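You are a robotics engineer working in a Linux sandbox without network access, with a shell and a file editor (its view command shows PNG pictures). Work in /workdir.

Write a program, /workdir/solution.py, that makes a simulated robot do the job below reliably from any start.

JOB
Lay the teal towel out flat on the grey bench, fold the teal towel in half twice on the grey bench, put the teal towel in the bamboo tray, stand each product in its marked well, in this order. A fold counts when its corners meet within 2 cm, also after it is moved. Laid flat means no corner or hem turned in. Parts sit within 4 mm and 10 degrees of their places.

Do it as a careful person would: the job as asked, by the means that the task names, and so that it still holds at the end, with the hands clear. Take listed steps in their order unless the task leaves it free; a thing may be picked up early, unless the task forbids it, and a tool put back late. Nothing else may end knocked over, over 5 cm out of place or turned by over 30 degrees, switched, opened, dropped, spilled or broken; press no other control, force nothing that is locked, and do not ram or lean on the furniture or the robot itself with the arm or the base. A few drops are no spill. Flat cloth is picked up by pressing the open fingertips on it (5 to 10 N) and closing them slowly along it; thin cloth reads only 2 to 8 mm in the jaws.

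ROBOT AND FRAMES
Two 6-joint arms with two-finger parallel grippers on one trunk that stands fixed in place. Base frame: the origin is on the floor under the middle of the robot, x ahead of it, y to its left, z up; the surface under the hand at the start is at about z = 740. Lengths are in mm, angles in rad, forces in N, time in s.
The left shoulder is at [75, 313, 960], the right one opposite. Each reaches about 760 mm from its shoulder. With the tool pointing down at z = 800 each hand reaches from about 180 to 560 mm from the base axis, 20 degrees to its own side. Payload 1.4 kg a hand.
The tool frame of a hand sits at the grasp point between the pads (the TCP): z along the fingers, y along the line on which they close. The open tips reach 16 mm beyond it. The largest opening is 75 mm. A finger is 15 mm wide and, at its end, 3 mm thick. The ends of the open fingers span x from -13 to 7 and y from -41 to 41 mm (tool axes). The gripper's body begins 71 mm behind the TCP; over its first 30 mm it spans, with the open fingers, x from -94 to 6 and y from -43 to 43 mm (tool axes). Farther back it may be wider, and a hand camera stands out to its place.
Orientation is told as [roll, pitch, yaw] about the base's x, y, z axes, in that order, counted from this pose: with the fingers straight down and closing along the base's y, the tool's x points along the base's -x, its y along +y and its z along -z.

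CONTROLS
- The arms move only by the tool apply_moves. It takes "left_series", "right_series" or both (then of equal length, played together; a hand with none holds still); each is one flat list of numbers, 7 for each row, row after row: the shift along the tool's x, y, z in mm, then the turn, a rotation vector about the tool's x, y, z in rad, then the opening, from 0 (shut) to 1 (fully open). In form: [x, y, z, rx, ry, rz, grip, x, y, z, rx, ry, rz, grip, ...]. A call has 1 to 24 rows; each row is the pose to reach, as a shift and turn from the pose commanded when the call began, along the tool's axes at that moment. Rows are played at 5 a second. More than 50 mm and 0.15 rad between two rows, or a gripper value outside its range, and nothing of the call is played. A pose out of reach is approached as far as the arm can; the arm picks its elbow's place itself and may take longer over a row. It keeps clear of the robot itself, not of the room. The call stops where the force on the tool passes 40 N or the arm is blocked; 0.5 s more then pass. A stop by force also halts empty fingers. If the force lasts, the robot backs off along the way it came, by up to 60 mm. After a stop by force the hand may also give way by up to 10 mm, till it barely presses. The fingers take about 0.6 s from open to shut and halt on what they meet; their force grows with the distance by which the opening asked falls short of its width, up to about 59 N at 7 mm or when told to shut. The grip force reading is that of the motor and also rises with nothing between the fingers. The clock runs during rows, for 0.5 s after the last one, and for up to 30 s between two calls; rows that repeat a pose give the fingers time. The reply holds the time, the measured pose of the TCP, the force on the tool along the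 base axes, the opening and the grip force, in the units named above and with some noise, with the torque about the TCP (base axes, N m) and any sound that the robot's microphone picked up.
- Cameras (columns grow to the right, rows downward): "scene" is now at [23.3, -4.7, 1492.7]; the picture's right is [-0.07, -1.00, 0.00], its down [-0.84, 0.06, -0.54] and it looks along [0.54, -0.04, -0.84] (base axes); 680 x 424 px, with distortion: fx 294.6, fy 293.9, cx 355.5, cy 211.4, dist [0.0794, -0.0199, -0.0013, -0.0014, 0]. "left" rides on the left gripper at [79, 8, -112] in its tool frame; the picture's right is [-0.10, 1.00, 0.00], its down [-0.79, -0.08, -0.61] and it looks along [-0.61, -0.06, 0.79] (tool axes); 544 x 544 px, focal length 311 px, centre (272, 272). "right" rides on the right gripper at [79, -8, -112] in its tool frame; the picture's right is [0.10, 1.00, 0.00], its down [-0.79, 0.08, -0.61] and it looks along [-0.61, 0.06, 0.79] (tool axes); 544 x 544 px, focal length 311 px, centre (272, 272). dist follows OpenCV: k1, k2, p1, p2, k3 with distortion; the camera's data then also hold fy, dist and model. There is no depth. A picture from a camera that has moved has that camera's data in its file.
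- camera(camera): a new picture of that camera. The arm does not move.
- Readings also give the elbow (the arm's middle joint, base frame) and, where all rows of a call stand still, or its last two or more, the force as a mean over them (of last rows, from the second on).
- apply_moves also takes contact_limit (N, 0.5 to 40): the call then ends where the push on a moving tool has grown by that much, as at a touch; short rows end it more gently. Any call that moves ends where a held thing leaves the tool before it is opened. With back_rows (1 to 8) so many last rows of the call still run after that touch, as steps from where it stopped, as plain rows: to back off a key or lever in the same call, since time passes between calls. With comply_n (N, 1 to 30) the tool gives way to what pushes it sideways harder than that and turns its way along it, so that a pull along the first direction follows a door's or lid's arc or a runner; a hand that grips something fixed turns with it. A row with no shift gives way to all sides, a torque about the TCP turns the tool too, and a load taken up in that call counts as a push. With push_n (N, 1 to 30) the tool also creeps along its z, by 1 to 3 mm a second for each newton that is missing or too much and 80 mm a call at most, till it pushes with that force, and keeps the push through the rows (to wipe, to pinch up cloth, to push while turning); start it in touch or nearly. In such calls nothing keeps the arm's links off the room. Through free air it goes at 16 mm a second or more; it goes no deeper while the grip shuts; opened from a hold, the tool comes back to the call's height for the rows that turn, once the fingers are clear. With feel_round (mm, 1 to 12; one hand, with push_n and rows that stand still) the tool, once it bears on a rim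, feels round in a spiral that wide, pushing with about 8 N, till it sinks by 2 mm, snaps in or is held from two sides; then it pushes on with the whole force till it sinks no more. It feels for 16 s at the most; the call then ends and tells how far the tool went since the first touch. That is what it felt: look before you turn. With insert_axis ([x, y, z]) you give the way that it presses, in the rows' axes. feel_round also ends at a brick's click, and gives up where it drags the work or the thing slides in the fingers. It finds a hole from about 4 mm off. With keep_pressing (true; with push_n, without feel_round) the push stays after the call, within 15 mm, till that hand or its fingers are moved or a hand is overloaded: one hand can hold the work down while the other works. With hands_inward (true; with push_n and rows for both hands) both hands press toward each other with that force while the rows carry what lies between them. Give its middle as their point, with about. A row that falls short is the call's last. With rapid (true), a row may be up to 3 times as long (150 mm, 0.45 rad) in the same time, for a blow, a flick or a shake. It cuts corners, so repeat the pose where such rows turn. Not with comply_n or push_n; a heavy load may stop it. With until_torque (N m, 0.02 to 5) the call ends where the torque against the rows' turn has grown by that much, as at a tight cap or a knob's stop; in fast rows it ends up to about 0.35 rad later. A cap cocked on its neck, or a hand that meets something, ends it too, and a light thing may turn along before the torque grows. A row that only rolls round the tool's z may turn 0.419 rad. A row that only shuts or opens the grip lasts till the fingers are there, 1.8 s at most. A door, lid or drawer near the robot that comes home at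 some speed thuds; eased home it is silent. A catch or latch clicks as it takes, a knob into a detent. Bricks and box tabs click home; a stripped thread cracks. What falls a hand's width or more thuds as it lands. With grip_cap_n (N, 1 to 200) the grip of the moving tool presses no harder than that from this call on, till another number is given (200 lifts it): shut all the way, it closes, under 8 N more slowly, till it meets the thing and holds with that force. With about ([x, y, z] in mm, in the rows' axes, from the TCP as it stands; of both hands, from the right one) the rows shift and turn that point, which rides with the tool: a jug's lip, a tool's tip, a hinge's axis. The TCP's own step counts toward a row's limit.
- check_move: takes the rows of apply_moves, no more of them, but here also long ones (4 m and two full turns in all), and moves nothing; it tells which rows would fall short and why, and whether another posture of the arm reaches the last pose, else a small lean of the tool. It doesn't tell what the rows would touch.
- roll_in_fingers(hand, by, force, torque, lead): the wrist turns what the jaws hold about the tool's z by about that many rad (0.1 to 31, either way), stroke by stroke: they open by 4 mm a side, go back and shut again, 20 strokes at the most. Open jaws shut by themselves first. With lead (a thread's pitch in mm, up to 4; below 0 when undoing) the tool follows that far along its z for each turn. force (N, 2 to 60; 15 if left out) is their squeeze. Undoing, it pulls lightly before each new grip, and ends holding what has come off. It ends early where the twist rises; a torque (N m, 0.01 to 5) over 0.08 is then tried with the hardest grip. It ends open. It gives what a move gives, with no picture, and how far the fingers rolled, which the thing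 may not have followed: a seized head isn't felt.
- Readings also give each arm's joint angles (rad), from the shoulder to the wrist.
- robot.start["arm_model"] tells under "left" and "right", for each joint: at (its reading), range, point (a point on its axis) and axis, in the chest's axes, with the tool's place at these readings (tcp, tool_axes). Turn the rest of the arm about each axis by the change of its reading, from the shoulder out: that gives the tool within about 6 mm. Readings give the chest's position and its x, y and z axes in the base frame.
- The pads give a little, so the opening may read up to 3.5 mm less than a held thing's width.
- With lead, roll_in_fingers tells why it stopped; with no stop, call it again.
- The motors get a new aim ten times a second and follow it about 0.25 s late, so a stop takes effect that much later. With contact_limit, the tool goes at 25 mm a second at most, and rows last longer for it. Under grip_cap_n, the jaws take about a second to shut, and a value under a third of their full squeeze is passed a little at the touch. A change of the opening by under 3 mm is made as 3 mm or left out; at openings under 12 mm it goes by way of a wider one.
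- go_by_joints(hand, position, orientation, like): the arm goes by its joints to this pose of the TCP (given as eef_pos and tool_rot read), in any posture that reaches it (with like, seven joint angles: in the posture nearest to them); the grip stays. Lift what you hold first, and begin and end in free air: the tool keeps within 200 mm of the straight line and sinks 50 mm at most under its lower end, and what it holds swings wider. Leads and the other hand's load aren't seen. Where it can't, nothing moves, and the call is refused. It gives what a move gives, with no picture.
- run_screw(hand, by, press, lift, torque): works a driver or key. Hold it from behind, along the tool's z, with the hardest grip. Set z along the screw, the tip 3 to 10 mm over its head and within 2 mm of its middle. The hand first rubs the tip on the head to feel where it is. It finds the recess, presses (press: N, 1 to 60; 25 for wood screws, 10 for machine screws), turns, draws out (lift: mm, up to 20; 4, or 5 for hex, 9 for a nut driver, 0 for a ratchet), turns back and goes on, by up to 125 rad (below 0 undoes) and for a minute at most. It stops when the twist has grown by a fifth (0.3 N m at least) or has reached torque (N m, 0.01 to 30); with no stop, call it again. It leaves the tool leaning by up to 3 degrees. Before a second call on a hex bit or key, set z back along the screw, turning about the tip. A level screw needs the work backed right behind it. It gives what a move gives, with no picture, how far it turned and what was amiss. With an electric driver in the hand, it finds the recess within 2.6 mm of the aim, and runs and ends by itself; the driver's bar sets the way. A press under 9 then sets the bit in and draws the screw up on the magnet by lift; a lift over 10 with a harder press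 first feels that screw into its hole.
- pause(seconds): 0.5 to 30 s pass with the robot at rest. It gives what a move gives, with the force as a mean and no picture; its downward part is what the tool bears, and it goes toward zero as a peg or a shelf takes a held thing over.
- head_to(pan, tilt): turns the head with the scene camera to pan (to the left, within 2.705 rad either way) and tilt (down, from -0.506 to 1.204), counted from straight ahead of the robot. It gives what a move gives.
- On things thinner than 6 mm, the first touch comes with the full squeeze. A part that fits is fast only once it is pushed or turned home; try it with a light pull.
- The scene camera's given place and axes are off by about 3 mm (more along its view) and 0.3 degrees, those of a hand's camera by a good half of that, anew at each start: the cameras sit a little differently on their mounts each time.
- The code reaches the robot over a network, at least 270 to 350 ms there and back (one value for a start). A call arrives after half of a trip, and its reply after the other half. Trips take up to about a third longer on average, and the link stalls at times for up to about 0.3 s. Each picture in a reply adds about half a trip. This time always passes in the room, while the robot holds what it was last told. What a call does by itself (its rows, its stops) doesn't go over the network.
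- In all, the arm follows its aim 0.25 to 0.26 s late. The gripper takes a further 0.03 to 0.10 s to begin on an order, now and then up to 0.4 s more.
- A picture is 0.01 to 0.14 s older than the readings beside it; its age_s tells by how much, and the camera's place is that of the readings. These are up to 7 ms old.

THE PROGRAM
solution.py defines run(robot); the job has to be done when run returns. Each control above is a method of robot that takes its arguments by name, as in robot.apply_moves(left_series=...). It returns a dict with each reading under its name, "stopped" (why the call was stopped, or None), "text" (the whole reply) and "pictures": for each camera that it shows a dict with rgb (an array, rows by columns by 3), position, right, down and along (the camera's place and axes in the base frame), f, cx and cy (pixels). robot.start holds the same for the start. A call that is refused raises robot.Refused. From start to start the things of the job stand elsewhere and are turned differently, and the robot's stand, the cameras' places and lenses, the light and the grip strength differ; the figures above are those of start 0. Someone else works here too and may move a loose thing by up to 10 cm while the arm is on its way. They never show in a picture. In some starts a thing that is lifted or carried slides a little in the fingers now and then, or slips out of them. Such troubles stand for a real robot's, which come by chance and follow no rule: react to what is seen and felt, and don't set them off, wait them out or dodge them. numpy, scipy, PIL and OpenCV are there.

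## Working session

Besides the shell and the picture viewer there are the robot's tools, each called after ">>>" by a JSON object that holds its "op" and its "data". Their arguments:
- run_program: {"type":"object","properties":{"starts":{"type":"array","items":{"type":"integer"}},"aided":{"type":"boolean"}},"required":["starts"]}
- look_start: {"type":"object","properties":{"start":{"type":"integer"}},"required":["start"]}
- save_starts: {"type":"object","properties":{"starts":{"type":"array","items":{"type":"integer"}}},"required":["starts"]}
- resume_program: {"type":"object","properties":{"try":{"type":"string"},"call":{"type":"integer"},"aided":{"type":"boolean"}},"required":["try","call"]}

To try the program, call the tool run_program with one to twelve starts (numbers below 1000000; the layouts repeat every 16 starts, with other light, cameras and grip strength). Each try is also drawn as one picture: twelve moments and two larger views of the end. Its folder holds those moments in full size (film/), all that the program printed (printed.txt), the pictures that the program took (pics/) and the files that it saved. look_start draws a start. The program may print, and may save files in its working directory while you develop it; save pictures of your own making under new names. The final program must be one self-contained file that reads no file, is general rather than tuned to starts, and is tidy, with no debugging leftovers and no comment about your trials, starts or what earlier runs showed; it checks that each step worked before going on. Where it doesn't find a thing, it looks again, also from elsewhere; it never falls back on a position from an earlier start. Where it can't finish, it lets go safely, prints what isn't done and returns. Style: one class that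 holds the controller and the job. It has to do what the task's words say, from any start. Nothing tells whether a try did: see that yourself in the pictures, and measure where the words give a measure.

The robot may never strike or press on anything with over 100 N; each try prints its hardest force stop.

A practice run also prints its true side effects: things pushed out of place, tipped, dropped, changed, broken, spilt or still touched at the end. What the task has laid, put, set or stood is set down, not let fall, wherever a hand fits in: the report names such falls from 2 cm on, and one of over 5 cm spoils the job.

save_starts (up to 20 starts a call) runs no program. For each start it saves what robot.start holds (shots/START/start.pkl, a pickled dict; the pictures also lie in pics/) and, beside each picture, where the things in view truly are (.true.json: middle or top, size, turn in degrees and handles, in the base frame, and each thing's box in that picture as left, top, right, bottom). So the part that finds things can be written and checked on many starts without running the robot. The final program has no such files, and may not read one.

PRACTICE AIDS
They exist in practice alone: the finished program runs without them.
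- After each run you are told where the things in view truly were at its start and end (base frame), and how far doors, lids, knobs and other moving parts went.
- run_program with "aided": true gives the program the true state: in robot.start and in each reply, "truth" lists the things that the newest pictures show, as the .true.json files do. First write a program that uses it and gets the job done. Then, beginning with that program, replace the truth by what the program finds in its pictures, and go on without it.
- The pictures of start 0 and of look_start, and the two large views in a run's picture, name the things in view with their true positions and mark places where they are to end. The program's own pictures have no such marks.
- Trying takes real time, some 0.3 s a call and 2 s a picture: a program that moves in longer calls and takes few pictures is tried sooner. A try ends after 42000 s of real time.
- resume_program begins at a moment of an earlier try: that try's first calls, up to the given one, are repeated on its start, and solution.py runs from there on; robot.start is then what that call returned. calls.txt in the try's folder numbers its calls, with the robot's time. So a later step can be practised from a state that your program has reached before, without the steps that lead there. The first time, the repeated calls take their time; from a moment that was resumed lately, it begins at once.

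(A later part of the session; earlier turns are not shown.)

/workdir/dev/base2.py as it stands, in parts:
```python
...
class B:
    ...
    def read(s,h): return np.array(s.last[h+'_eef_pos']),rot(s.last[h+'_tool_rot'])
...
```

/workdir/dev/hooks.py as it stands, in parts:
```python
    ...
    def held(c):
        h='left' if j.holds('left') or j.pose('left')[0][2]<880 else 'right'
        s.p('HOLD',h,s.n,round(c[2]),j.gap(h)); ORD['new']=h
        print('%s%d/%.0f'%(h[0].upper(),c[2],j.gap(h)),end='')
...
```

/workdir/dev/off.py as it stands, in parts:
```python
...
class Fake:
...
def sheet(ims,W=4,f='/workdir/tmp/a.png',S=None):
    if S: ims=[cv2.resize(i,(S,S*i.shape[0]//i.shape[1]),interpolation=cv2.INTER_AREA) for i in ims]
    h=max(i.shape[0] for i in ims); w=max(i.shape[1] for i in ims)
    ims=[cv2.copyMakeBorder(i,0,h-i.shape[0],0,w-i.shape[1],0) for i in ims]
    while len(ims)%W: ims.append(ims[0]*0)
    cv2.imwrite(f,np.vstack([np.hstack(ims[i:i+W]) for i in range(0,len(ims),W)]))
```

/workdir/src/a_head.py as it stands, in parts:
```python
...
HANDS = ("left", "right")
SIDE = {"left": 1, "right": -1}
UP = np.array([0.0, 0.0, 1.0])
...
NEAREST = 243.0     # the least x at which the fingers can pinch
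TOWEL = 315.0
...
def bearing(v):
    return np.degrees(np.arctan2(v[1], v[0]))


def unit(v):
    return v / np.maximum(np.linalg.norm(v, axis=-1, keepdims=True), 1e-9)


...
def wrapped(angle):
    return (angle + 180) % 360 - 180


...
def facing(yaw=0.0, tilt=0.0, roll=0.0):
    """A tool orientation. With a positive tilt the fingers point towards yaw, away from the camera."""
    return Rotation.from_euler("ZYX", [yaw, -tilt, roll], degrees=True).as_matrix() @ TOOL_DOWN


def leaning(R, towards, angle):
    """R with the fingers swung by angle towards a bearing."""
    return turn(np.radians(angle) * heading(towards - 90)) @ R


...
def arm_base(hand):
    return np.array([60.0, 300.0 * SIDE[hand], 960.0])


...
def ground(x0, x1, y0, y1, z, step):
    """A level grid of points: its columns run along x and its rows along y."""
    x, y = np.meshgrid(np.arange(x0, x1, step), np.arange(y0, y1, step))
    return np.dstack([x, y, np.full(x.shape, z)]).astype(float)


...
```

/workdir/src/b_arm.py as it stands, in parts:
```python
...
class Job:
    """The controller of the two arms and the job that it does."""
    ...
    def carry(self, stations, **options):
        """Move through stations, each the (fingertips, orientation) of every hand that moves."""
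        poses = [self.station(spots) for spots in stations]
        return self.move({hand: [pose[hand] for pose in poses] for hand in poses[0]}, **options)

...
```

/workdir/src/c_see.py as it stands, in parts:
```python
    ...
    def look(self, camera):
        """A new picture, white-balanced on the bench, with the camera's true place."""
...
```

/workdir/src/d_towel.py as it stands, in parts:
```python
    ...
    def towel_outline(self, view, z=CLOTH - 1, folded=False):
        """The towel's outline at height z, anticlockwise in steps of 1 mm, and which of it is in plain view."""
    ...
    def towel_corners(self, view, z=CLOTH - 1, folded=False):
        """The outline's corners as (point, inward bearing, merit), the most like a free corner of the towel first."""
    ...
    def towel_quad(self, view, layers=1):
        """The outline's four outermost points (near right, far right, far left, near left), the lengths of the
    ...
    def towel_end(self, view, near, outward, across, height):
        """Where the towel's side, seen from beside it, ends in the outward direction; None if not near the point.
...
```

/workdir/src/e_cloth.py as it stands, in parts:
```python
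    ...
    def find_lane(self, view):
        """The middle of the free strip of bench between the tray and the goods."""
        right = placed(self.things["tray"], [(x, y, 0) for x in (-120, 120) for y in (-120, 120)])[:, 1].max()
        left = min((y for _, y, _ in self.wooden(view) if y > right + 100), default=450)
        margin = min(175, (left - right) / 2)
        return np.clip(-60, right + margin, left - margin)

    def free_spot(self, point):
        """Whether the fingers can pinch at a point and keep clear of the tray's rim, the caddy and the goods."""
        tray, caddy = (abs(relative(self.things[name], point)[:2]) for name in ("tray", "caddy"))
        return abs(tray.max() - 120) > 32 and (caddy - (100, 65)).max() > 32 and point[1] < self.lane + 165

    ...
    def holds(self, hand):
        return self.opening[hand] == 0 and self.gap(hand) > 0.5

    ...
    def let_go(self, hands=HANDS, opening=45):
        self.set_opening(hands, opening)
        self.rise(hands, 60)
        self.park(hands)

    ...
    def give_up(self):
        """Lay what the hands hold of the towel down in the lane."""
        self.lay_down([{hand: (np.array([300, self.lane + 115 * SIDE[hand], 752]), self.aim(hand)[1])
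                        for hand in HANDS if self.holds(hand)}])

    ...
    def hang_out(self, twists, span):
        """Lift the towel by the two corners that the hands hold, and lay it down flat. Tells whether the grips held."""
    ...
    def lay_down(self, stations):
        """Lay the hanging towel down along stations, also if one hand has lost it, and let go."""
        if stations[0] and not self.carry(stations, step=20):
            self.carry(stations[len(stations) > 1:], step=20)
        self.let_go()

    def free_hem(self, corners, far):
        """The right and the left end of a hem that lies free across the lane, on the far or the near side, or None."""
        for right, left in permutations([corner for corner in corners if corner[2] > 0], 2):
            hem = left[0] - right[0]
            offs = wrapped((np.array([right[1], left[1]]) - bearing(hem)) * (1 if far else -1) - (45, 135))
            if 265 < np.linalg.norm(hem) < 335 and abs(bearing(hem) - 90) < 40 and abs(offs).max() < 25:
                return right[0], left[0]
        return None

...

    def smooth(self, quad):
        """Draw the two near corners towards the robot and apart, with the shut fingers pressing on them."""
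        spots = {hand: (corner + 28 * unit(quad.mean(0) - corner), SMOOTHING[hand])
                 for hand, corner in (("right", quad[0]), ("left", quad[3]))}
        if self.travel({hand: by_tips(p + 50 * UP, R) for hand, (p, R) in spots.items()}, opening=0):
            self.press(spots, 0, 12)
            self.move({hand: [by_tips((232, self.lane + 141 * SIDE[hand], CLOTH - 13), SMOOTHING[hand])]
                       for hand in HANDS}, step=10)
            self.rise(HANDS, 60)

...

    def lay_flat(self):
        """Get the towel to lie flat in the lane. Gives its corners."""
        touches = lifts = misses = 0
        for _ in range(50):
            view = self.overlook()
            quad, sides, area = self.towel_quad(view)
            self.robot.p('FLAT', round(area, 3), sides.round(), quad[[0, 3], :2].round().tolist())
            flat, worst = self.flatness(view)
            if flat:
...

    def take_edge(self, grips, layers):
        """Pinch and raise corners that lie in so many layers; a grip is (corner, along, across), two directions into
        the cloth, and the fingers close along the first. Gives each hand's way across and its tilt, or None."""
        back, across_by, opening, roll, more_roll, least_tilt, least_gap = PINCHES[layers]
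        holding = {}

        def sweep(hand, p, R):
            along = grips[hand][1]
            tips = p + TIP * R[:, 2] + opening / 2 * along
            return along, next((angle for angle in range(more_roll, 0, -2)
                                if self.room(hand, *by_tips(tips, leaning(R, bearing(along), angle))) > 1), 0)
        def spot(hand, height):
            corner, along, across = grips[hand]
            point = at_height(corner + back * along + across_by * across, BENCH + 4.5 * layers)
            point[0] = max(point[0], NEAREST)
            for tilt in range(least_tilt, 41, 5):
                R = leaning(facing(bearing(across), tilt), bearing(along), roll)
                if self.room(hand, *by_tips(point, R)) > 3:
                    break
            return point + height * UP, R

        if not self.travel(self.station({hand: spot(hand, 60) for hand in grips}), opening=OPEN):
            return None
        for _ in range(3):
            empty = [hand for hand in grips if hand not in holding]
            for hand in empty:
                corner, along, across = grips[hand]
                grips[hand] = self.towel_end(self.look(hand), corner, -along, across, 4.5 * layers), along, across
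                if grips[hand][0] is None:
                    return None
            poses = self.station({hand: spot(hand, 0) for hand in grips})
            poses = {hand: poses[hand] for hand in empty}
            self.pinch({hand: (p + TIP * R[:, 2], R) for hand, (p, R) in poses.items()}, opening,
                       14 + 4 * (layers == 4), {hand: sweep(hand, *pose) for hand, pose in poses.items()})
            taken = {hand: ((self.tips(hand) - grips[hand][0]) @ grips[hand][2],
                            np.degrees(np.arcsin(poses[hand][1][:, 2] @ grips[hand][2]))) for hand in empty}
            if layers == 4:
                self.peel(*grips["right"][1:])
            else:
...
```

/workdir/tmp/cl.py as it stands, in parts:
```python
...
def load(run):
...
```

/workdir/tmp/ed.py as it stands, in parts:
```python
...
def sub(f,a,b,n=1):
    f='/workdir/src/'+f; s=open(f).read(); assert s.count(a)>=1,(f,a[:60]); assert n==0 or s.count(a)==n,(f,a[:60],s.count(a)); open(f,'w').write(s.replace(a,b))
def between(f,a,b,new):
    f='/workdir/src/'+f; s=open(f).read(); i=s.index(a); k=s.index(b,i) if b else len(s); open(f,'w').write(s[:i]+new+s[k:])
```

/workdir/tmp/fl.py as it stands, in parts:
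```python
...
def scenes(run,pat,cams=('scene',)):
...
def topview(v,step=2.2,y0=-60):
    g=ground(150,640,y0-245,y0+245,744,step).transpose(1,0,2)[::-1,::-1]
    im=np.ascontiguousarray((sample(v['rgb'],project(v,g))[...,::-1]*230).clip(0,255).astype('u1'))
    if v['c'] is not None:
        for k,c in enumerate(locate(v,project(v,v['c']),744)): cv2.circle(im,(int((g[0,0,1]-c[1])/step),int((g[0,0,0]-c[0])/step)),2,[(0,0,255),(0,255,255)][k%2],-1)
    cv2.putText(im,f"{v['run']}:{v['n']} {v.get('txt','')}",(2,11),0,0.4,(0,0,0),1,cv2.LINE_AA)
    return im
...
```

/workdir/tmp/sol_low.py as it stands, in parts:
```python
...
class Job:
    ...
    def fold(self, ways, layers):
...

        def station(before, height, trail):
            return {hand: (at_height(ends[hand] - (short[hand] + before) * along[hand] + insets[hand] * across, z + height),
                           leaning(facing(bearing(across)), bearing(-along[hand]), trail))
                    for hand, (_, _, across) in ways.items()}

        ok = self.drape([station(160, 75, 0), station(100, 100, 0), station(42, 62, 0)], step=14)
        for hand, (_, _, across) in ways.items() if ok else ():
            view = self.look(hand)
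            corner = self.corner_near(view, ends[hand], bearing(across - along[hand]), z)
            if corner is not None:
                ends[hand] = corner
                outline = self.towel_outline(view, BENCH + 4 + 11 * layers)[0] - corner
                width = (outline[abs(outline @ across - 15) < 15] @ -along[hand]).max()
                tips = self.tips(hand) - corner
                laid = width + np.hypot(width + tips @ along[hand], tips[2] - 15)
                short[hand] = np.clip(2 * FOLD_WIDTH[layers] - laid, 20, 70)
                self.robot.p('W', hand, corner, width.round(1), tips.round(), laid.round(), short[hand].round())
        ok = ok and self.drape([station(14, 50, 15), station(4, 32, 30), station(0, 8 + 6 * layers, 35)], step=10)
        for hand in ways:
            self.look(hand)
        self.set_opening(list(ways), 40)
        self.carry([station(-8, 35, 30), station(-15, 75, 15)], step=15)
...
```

```bash
cd /workdir; grep -n -E "fold|^W |TW" runs/085_start198/out.txt | cut -c1-210 | head -48; cat tmp/hv.py
```

```text
67:43 cam right look/take_edge/fold [[227, -207, 750], [538, -189, 743], [540, 121, 743], [224, 104, 745]] 750.0 0.99
68:44 cam left look/take_edge/fold [[227, -207, 750], [538, -189, 743], [540, 121, 743], [224, 104, 745]] 750.0 0.99
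73:47 130.6 pinch/take_edge/fold l tips [514.1  99.2 746. ] err [16.1 -1.8 16.1] [-0.9 -3.3  0.2] F [-6.1, 2.7, 5.7] gap 4.7
74:47 130.6 pinch/take_edge/fold r tips [ 511.2 -168.3  744.5] err [12.9  1.  14.7] [ 0.1 -3.   0.3] F [1.1, -0.3, 5.3] gap 4.7
77:49 137.8 carry/drape/fold l tips [392.7  75.5 825.9] err [ 0.1 -1.6 -3.1] [-0.3  0.6 -0.3] F [2.5, -1.1, -0.5] gap 4.7
78:49 137.8 carry/drape/fold r tips [ 392.4 -193.7  826.9] err [-0.9  0.9 -2.1] [0.6 0.4 0. ] F [6.2, 3.5, -2.0] gap 4.7
79:50 139.3 carry/drape/fold l tips [375.4  74.7 813.5] err [ 0.3 -1.4 -3.5] [-0.2  0.6 -0.1] F [1.7, -1.0, -1.2] gap 4.7
80:50 139.3 carry/drape/fold r tips [ 375.3 -194.   815.3] err [-0.5  1.6 -1.7] [0.5 0.5 0. ] F [2.0, 0.4, -0.8] gap 4.7
81:51 cam left look/fold/fold_twice [[287, -206, 749], [382, -211, 813], [381, 89, 808], [305, 106, 745]] 829.0 0.53
82:52 cam right look/fold/fold_twice [[287, -206, 749], [382, -211, 813], [381, 89, 808], [305, 106, 745]] 829.0 0.53
83:W left [298.2 103.9 744. ] None [ 77. -29.  69.] [19. 10.]
84:W right [ 285.2 -204.8  744. ] None [90. 11. 71.] [17. -0.]
85:53 142.7 carry/drape/fold l tips [360.6  75.8 783.6] err [-0.1  0.3 -3.4] [-0.1  0.9 -0.2] F [1.8, -1.2, -0.8] gap 4.7
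86:53 142.7 carry/drape/fold r tips [ 342.7 -194.7  785. ] err [-1.   0.9 -2. ] [0.5 0.3 0.2] F [1.3, 0.4, -0.4] gap 4.3
87:54 cam left look/fold/fold_twice [[287, -206, 749], [351, -212, 782], [366, 89, 779], [305, 106, 745]] 796.0 0.53
88:55 cam right look/fold/fold_twice [[287, -206, 749], [351, -212, 782], [366, 89, 779], [305, 106, 745]] 796.0 0.53
89:W left [299.7 103.  744. ] None [ 61. -27.  40.] [19. 10.]
90:W right [ 283.4 -202.8  744. ] None [59.  8. 41.] [17. -0.]
91:56 146.0 carry/drape/fold l tips [338.4  73.6 755. ] err [ 1.  -1.  -0.9] [-0.1  0.3 -0.3] F [-1.5, 4.0, 3.3] gap 4.7
92:56 146.0 carry/drape/fold r tips [ 318.8 -195.9  757.9] err [1.6 0.6 1.9] [-0.  -0.4  0.1] F [-0.2, 1.1, 4.8] gap 2.9
93:57 cam left look/fold/fold_twice [[281, -206, 748], [328, -214, 755], [344, 86, 751], [308, 107, 746]] 768.0 0.53
94:58 cam right look/fold/fold_twice [[281, -206, 748], [328, -214, 755], [344, 86, 751], [308, 107, 746]] 768.0 0.53
95:W left [300.5 104.1 744. ] None [ 38. -30.  11.] [19. 10.]
96:W right [ 275.6 -203.7  744. ] None [43.  8. 14.] [17. -0.]
97:59 149.3 fold/fold_twice/do_towel l tips [351.9  77.  765.3] err [-0.6  0.3 -3. ] [ 0.3 -0.1 -0. ] F [0.0, -0.4, -1.2] gap 44.3
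98:59 149.3 fold/fold_twice/do_towel r tips [ 331.4 -196.8  765. ] err [-1.8 -0.6 -1.8] [-0.3  0.1 -0.1] F [0.2, -0.4, -1.5] gap 44.3
99:60 152.7 carry/fold/fold_twice l tips [320.5  74.  834.3] err [ 0.1  0.7 -2.7] [ 0.2 -0.2  0.1] F [-1.8, 1.1, -0.7] gap 44.3
100:60 152.7 carry/fold/fold_twice r tips [ 291.9 -196.9  836.9] err [ 0.6  0.3 -0.2] [-0.  -0.6 -0.2] F [-1.4, -0.8, -0.3] gap 44.3
103:62 cam scene look/overlook/fold_twice [[281, -206, 749], [310, -213, 767], [307, 86, 749], [309, 107, 745]] 767.0 0.53
104:TW 2 [[278.0, -204.0, 748.0], [434.0, -222.0, 748.0], [457.0, 93.0, 748.0], [304.0, 103.0, 748.0]] [156. 316. 153. 308.] 0.513 [[281.0, -206.0, 749.0], [310.0, -213.0, 767.0], [307.0, 86.0, 749.0], [309.0, 
107:64 cam right look/corner_gap/fold_twice [[281, -206, 749], [310, -213, 767], [307, 86, 749], [309, 107, 745]] 767.0 0.53
110:66 cam right look/corner_gap/fold_twice [[281, -206, 749], [310, -213, 767], [307, 86, 749], [309, 107, 745]] 767.0 0.53
112:67 170.0 take_corner/take_top/unfold r tips [ 309.1 -176.6  825.2] err [-1.2  0.4  0.2] [ 0.   0.6 -0. ] F [1.7, 0.5, 1.1] gap 74.9
127:81 226.9 carry/hang_out/unfold l tips [ 529.7   62.3 1040.1] err [-0.2 -3.  -4.8] [-0.3  0.4  0.5] F [8.7, -5.2, 3.5] gap 2.5
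128:81 226.9 carry/hang_out/unfold r tips [ 527.6 -177.4 1041.1] err [-2.2  2.1 -3.8] [1.1 1.  0.3] F [-0.3, 1.1, -0.1] gap 4.3
138:TW 4 [[247.0, -193.0, 752.0], [509.0, -215.0, 752.0], [504.0, 96.0, 752.0], [226.0, 70.0, 752.0]] [263. 311. 279. 264.] 0.813 [[480.0, -216.0, 744.0], [280.0, -209.0, 746.0], [231.0, 74.0, 743.0], [496.0, 9
261:164 cam right look/take_edge/fold [[541, 108, 743], [539, -205, 747], [225, -200, 746], [232, 112, 750]] 750.0 1.0
262:165 cam left look/take_edge/fold [[541, 108, 743], [539, -205, 747], [225, -200, 746], [232, 112, 750]] 750.0 1.0
267:168 485.6 pinch/take_edge/fold l tips [512.3  86.6 746.2] err [19.8  3.8 16.3] [-0.2 -2.9  0.8] F [3.5, 0.1, 5.4] gap 4.3
268:168 485.6 pinch/take_edge/fold r tips [ 513.5 -180.9  744.2] err [15.2  0.6 14.3] [-0.2 -3.4  0.3] F [5.4, 0.1, 5.2] gap 8.6
271:170 492.6 carry/drape/fold l tips [402.3  73.  824.3] err [ 6.3  0.3 -4.7] [-0.  -0.2  0.1] F [5.4, -2.4, -0.2] gap 4.0
272:170 492.6 carry/drape/fold r tips [ 388.  -200.7  826.3] err [-0.7  1.6 -2.7] [0.2 0.3 0.4] F [2.2, 0.4, -0.5] gap 8.6
273:171 494.1 carry/drape/fold l tips [384.   74.1 811.5] err [ 5.5  1.2 -5.5] [ 0.1 -0.1  0. ] F [0.7, -0.7, -0.4] gap 4.0
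274:171 494.1 carry/drape/fold r tips [ 371.7 -201.   814.4] err [ 0.5  1.1 -2.6] [0.2 0.3 0.4] F [1.9, 0.7, -1.1] gap 8.6
275:172 cam left look/fold/fold_twice [[390, 82, 822], [377, -223, 811], [282, -222, 746], [293, 90, 750]] 825.0 0.57
276:173 cam right look/fold/fold_twice [[390, 82, 822], [377, -223, 811], [282, -222, 746], [293, 90, 750]] 825.0 0.57
277:W left [283.8  88.6 744. ] None [100. -15.  67.] [16. 15.]
278:W right [ 278.9 -216.7  744. ] None [93. 16. 70.] [18. -0.]
"hv.py RUN:lo:hi ... raw pictures of all cameras"
exec(open('/workdir/tmp/fl.py').read().split("if __name__")[0])
ims=[]; S=int(os.environ.get('S',300))
for run in sys.argv[1:]:
    for j,v in scenes(run,os.environ.get('P',''),os.environ.get('C','scene,left,right').split(',')):
        if v['camera']=='scene': im=topview(v,490/S)
        else:
            im=show(v)
            if v['c'] is not None:
                for k,q in enumerate(project(v,v['c'])): cv2.circle(im,tuple(q.astype(int)),3,[(0,0,255),(0,255,255)][k%2],-1)
            im=cv2.resize(im[:400,72:472],(S,S),interpolation=cv2.INTER_AREA); cv2.putText(im,f"{v['run']}:{v['n']} {v['camera']}",(2,11),0,0.4,(0,0,255),1,cv2.LINE_AA)
        ims.append(im)
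sheet(ims,int(os.environ.get('W',6))); print(len(ims))
```

```bash
cd /workdir; S=280 W=6 C=right,scene python3 tmp/hv.py 085_198:43:66 085_198:164:188; grep -n "^TW 2" runs/085_start198/out.txt | cut -c100-300
```

```text
12
0]] [156. 316. 153. 308.] 0.513 [[281.0, -206.0, 749.0], [310.0, -213.0, 767.0], [307.0, 86.0, 749.0], [309.0, 107.0, 745.0]]
]] [173. 316. 151. 305.] 0.552 [[301.0, 61.0, 757.0], [315.0, -222.0, 757.0], [281.0, -222.0, 746.0], [293.0, 90.0, 751.0]]
```

View /workdir/tmp/a.png

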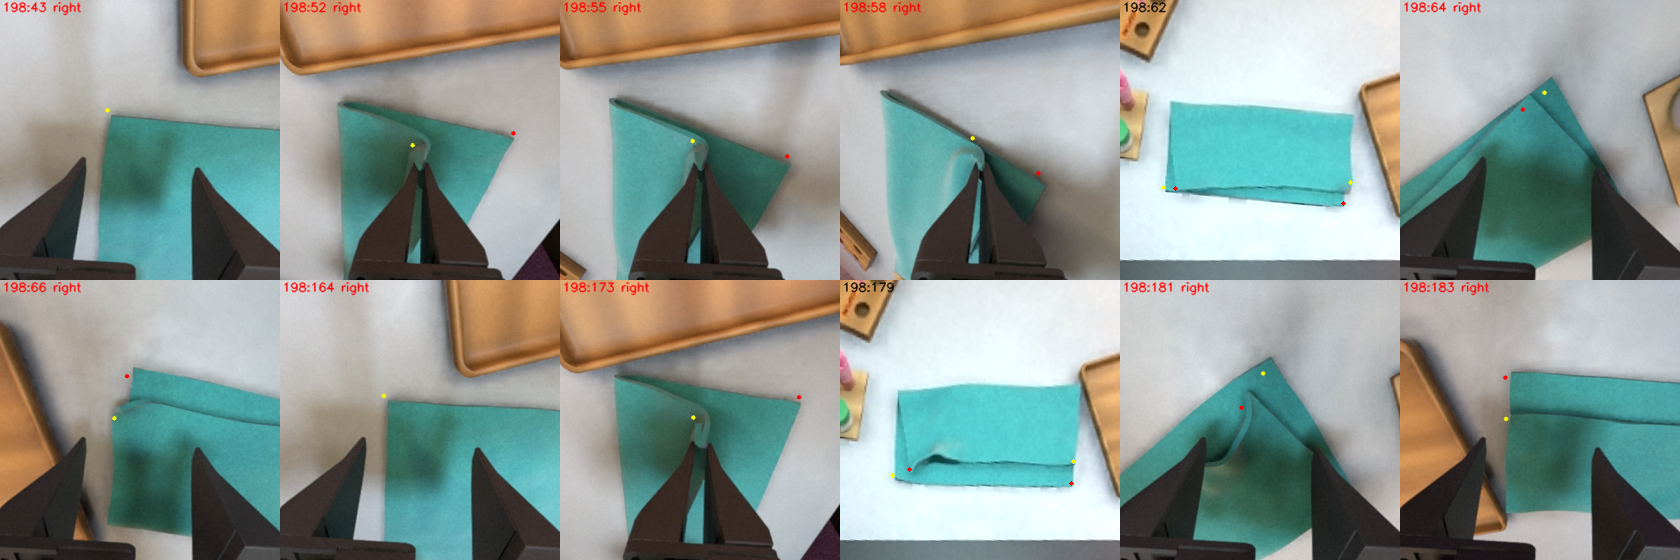

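```bash
cd /workdir; cp -r src src_bak_85; cat tmp/ed.py; cat > tmp/e5.py <<'EOF'
exec(open('/workdir/tmp/ed.py').read())
between('e_cloth.py','    def hang_out(','    def lay_down(','''    def hang_out(self, twists, span, far=False):
        """Lift the towel by the two corners that the hands hold till it hangs free, and lay it down with them near
        the robot or far from it. The way down starts at a shallow slope, so that the lower hem trails and isn't
        tucked under. Tells whether the grips held."""
        way = [(325, 865, 10), (470, 1045, 35), (590, 1050, 55), (520, 1000, 45), (300, 775, 10), (268, 749, -5)]
        if far:
            way = [(450, 850, 0), (330, 1045, 0), (212, 1050, -10), (285, 1000, -5), (505, 775, 0), (525, 751, 0)]
        turns = {hand: leaning(facing((twists[hand] - 50) * SIDE[hand]), -90 * SIDE[hand], 12) for hand in HANDS}
        stations = [{hand: (np.array([x, self.lane + 5 + span / 2 * SIDE[hand], z]), leaning(turns[hand], 0, lean))
                     for hand in HANDS} for x, z, lean in way]
        self.carry(stations[:3], step=30, rest=5)
        if self.holds("right") and not self.holds("left"):
            return False
        self.lay_down(stations[3:])
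        return True

''')
EOF
grep -n "twist" src/e_cloth.py
```

```text
import re
def sub(f,a,b,n=1):
    f='/workdir/src/'+f; s=open(f).read(); assert s.count(a)>=1,(f,a[:60]); assert n==0 or s.count(a)==n,(f,a[:60],s.count(a)); open(f,'w').write(s.replace(a,b))
def between(f,a,b,new):
    f='/workdir/src/'+f; s=open(f).read(); i=s.index(a); k=s.index(b,i) if b else len(s); open(f,'w').write(s[:i]+new+s[k:])
78:        """Pinch a corner, seen as (point, inward bearing, merit), and lift it a little. Gives the twist of the grip
81:        for inset, aside, twist, opening in grips:
84:                return place, self.pinch_pose(hand, place, inward + twist * SIDE[hand])
103:                return twist
142:        twists = {"right": flip if stacked and self.take_top("right", first, flip)
154:                twists["left"] = self.take_corner("left", second, grips)
157:                if twists["left"] is not None and self.hang_out(twists, span):
163:        return twists["right"] is not None
170:    def take_top(self, hand, corner, twist):
174:            self.take_corner(hand, corner, [(42, 0, twist, opening)])
200:    def hang_out(self, twists, span):
204:                           leaning(leaning(facing((twists[hand] % 180 * 0.9 - 52) * SIDE[hand]), -90 * SIDE[hand], 17),
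```

```bash
cd /workdir; cat > tmp/rd.py <<'EOF'
exec(open('/workdir/tmp/fl.py').read().split("if __name")[0])
def free_hems(corners):
    hems=[]
    for right,left in permutations([c for c in corners if c[2]>0],2):
        hem=left[0]-right[0]; offs=wrapped(bearing(hem)-np.array([right[1],left[1]])-(45,135))
        if 255<np.linalg.norm(hem)<335 and abs(offs).max()<25: hems.append((right[0],left[0]))
    return hems
S=[]
for d in sorted(glob.glob('/workdir/runs/0[68]*/log.pkl')):
    run=d.split('/')[-2]
    if run[:3] not in('064','068','085'): continue
    try:
      for j,v in scenes(run.replace('start',''),'lay_flat'):
        if v['n']<16: continue
        if not j.lane: j.lane=j.find_lane(v)
        v={k:x for k,x in v.items() if isinstance(k,str)}; v['rgb']=v['rgb'].astype('f2'); v['clear']=v['clear'].astype('u1')
        S.append((v,dict(j.things),j.lane))
    except Exception as e: print(run,repr(e))
pickle.dump(S,open('/workdir/tmp/states.pkl','wb')); print(len(S))
EOF
time python3 tmp/rd.py; grep -n "redrape" runs/085_start202/out.txt | cut -c1-200 | head -20
```

```text
172
67:43 cam right look/take_edge/redrape [[237, -208, 748], [533, -149, 743], [514, 145, 756], [226, 63, 743]] 765.0 0.91
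68:44 cam left look/take_edge/redrape [[237, -208, 748], [533, -149, 743], [514, 145, 756], [226, 63, 743]] 765.0 0.91
69:45 112.3 set_opening/let_go/redrape l tips [244.5  61.2 807.1] err [ 1.5 -3.1  2.6] [-0.2  0.1  0.2] F [0.1, -1.2, 0.3] gap 45.0
70:45 112.3 set_opening/let_go/redrape r tips [ 251.6 -193.2  807.5] err [1.5 0.4 3. ] [-0. -0.  0.] F [-0.4, -0.2, 0.3] gap 45.0
93:57 cam right look/take_edge/redrape [[229, -202, 748], [534, -149, 743], [512, 144, 755], [220, 76, 743]] 761.0 0.94
94:58 cam left look/take_edge/redrape [[229, -202, 748], [534, -149, 743], [512, 144, 755], [220, 76, 743]] 761.0 0.94
95:59 144.1 set_opening/let_go/redrape l tips [242.9  75.  808.4] err [-0.1 -1.6  3.8] [-0.3 -0.2 -0. ] F [-0.8, -0.2, 1.3] gap 45.0
96:59 144.1 set_opening/let_go/redrape r tips [ 242.9 -187.9  805.2] err [-0.1 -1.1  0.7] [-0.1  0.1 -0.3] F [-0.4, 0.5, 0.7] gap 45.0
119:71 cam right look/take_edge/redrape [[225, -201, 747], [532, -154, 743], [512, 144, 748], [219, 77, 743]] 760.0 0.94
120:72 cam left look/take_edge/redrape [[225, -201, 747], [532, -154, 743], [512, 144, 748], [219, 77, 743]] 760.0 0.94
121:73 176.3 set_opening/let_go/redrape l tips [241.9  79.5 806.1] err [-1.1  1.9  1.6] [0.2 0.2 0.3] F [-1.1, 1.2, -0.1] gap 45.0
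122:73 176.3 set_opening/let_go/redrape r tips [ 241.5 -186.3  803.3] err [-1.5  1.  -1.2] [-0.1  0.1 -0.2] F [-1.4, -1.3, -0.1] gap 44.6
real	0m3.926s
user	0m2.591s
sys	0m1.450s
```

```bash
cd /workdir; cat > tmp/e5.py <<'EOF'
exec(open('/workdir/tmp/ed.py').read())
between('e_cloth.py','    def hang_out(','    def lay_down(','''    def hang_out(self, twists, span, far=False):
        """Lift the towel by the two corners that the hands hold till it hangs free, and lay it down with them near
        the robot or far from it. The way down starts at a shallow slope, so that the lower hem trails and isn't
        tucked under. Tells whether the grips held."""
        way = [(325, 865, 10), (470, 1045, 35), (590, 1050, 55), (520, 1000, 45), (300, 775, 10), (268, 749, -5)]
        if far:
            way = [(450, 850, 0), (330, 1045, 0), (212, 1050, -10), (285, 1000, -5), (505, 775, 0), (525, 751, 0)]
        turns = {hand: leaning(facing((0.45 * wrapped(2 * twists[hand]) - 51) * side), -90 * side, 14 * (not far))
                 for hand, side in SIDE.items()}
        stations = [{hand: (np.array([x, self.lane + 5 + span / 2 * SIDE[hand], z]), leaning(turns[hand], 0, lean))
                     for hand in HANDS} for x, z, lean in way]
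        self.carry(stations[:3], step=30, rest=5)
        if self.holds("right") and not self.holds("left"):
            return False
        self.lay_down(stations[3:])
        return True

''')
between('e_cloth.py','    def free_hem(','    def smooth(','''    def free_hems(self, view):
        """The hems that lie free, the best first, each as its right and its left end as seen from outside."""
        hems = []
        for right, left in permutations([corner for corner in self.towel_corners(view) if corner[2] > -5], 2):
            hem = left[0] - right[0]
            offs = abs(wrapped(bearing(hem) - np.array([right[1], left[1]]) - (45, 135)))
            score = min(right[2], left[2]) - 0.5 * offs.max() - 0.4 * max(0, abs(np.linalg.norm(hem) - 305) - 15)
            if score > -12 and offs.max() < 30:
                hems.append((-score, right[0], left[0]))
        return [ends for _, *ends in sorted(hems, key=lambda hem: hem[0])]

    def redrape(self, right, left):
        """Take a hem by its two ends, or as near them as there is room, and hang the towel out by it. Tells whether
        the hem could be taken."""
        across = unit(left - right)
        along = np.cross(across, UP)
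        far = along[0] < -0.3
        if far:
            right, left, across = left, right, -across
        grips, twists, shifts = {}, {}, {}
        for hand, end, inwards in (("right", right, across), ("left", left, -across)):
            turned = not far and abs(wrapped(bearing(inwards) - bearing(end - arm_base(hand)))) > 85
            grips[hand], twists[hand] = ((end, inwards, along), 45) if turned else ((end, along, inwards), -45)
            shifts[hand] = next((by * inwards for by in range(0, 71, 10)
                                 if self.free_spot(end + 19 * along + (by + 26) * inwards)), None)
            if shifts[hand] is None:
                return False
        if self.take_edge(grips, 1, shifts) is None:
            self.let_go()
            return False
        if not self.hang_out(twists, TOWEL - 44 - sum(map(np.linalg.norm, shifts.values())), far):
            self.give_up()
        return True

''')
sub('e_cloth.py','def take_edge(self, grips, layers):','def take_edge(self, grips, layers, shifts=None):')
sub('e_cloth.py','''the cloth, and the fingers close along the first. Gives each hand's way across and its tilt, or None."""''','''the cloth, and the fingers close along the first. With shifts of the places to pinch, the towel needn't lie
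        flat. Gives each hand's way across and its tilt, or None."""''')
sub('e_cloth.py','''            point[0] = max(point[0], NEAREST)
            for tilt''','''            point += shifts[hand] if shifts else 0
            point[0] = max(point[0], NEAREST)
            for tilt''')
sub('e_cloth.py','''                grips[hand] = self.towel_end(self.look(hand), corner, -along, across, 4.5 * layers), along, across
                if grips[hand][0] is None:
                    return None
''','''                view = self.look(hand)
                if shifts:
                    corner = next((p for p, _, _ in self.towel_corners(view) if np.linalg.norm(p - corner) < 25), corner)
                elif (corner := self.towel_end(view, corner, -along, across, 4.5 * layers)) is None:
                    return None
                grips[hand] = corner, along, across
''')
EOF
python3 tmp/e5.py; cat > tmp/rs.py <<'EOF'
exec(open('/workdir/tmp/fl.py').read().split("if __name")[0])
S=pickle.load(open('/workdir/tmp/states.pkl','rb')); st,_=pickle.load(open('/workdir/runs/085_start204/log.pkl','rb')); j=Job(Fake(st)); ims=[]
lo,hi=map(float,sys.argv[1:3])
for v,j.things,j.lane in S:
    v=dict(v,rgb=v['rgb'].astype('f4'),clear=v['clear'].astype('f4'))
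    q,L,a=j.towel_quad(v)
    if not lo<a<hi: continue
    H=j.free_hems(v); v['txt']='%d h%d'%(100*a,len(H)); step=float(os.environ.get('S',2.8)); im=topview(v,step)
    g=ground(150,640,-305,185,744,step).transpose(1,0,2)[::-1,::-1]; px=lambda c:(int((g[0,0,1]-c[1])/step),int((g[0,0,0]-c[0])/step))
    for k,(r,l) in enumerate(H): cv2.line(im,px(r),px(l),(255,0,255) if k==0 else (255,0,0),1)
    ims.append(im)
sheet(ims,10); print(len(ims))
EOF
python3 tmp/rs.py 0.36 0.80
```

```text
54
```

View /workdir/tmp/a.png

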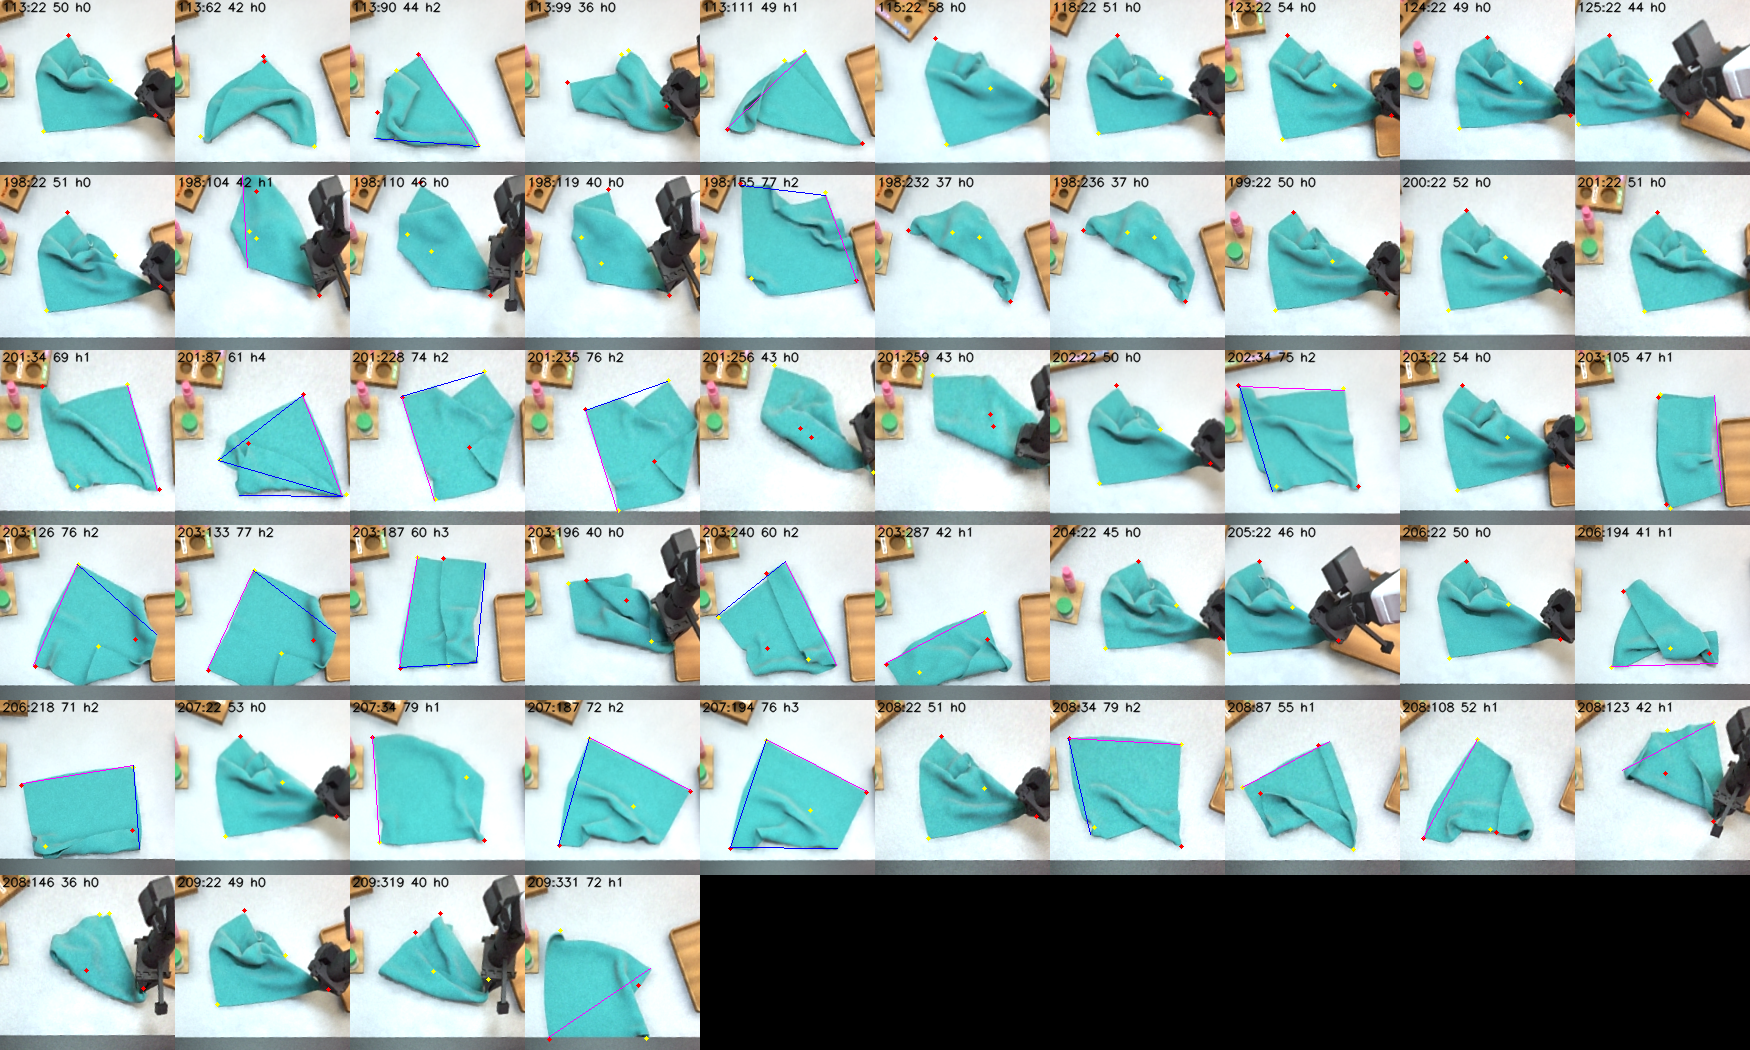

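```bash
cd /workdir; cat > tmp/e6.py <<'EOF'
exec(open('/workdir/tmp/ed.py').read())
between('e_cloth.py','    def free_hems(','    def redrape(','''    def free_hems(self, view):
        """The hems that lie free, the best first, each as its right and its left end as seen from outside."""
        outline, hems = self.towel_outline(view)[0], []
        for right, left in permutations(self.towel_corners(view), 2):
            hem = left[0] - right[0]
            askew = abs(wrapped(bearing(hem) - np.array([right[1], left[1]]) - (45, 135))).max()
            bulge = np.cross(unit(hem), outline - right[0])[:, 2].max()
            flaws = 0.5 * askew + 0.4 * max(0, abs(np.linalg.norm(hem) - 305) - 15) + 0.5 * max(0, bulge - 10)
            hems.append((flaws - min(right[2], left[2]), right[0], left[0]))
        return [ends for doubt, *ends in sorted(hems, key=lambda hem: hem[0]) if doubt < 15]

''')
EOF
python3 tmp/e6.py; python3 tmp/rs.py 0.80 0.965
```

```text
50
```

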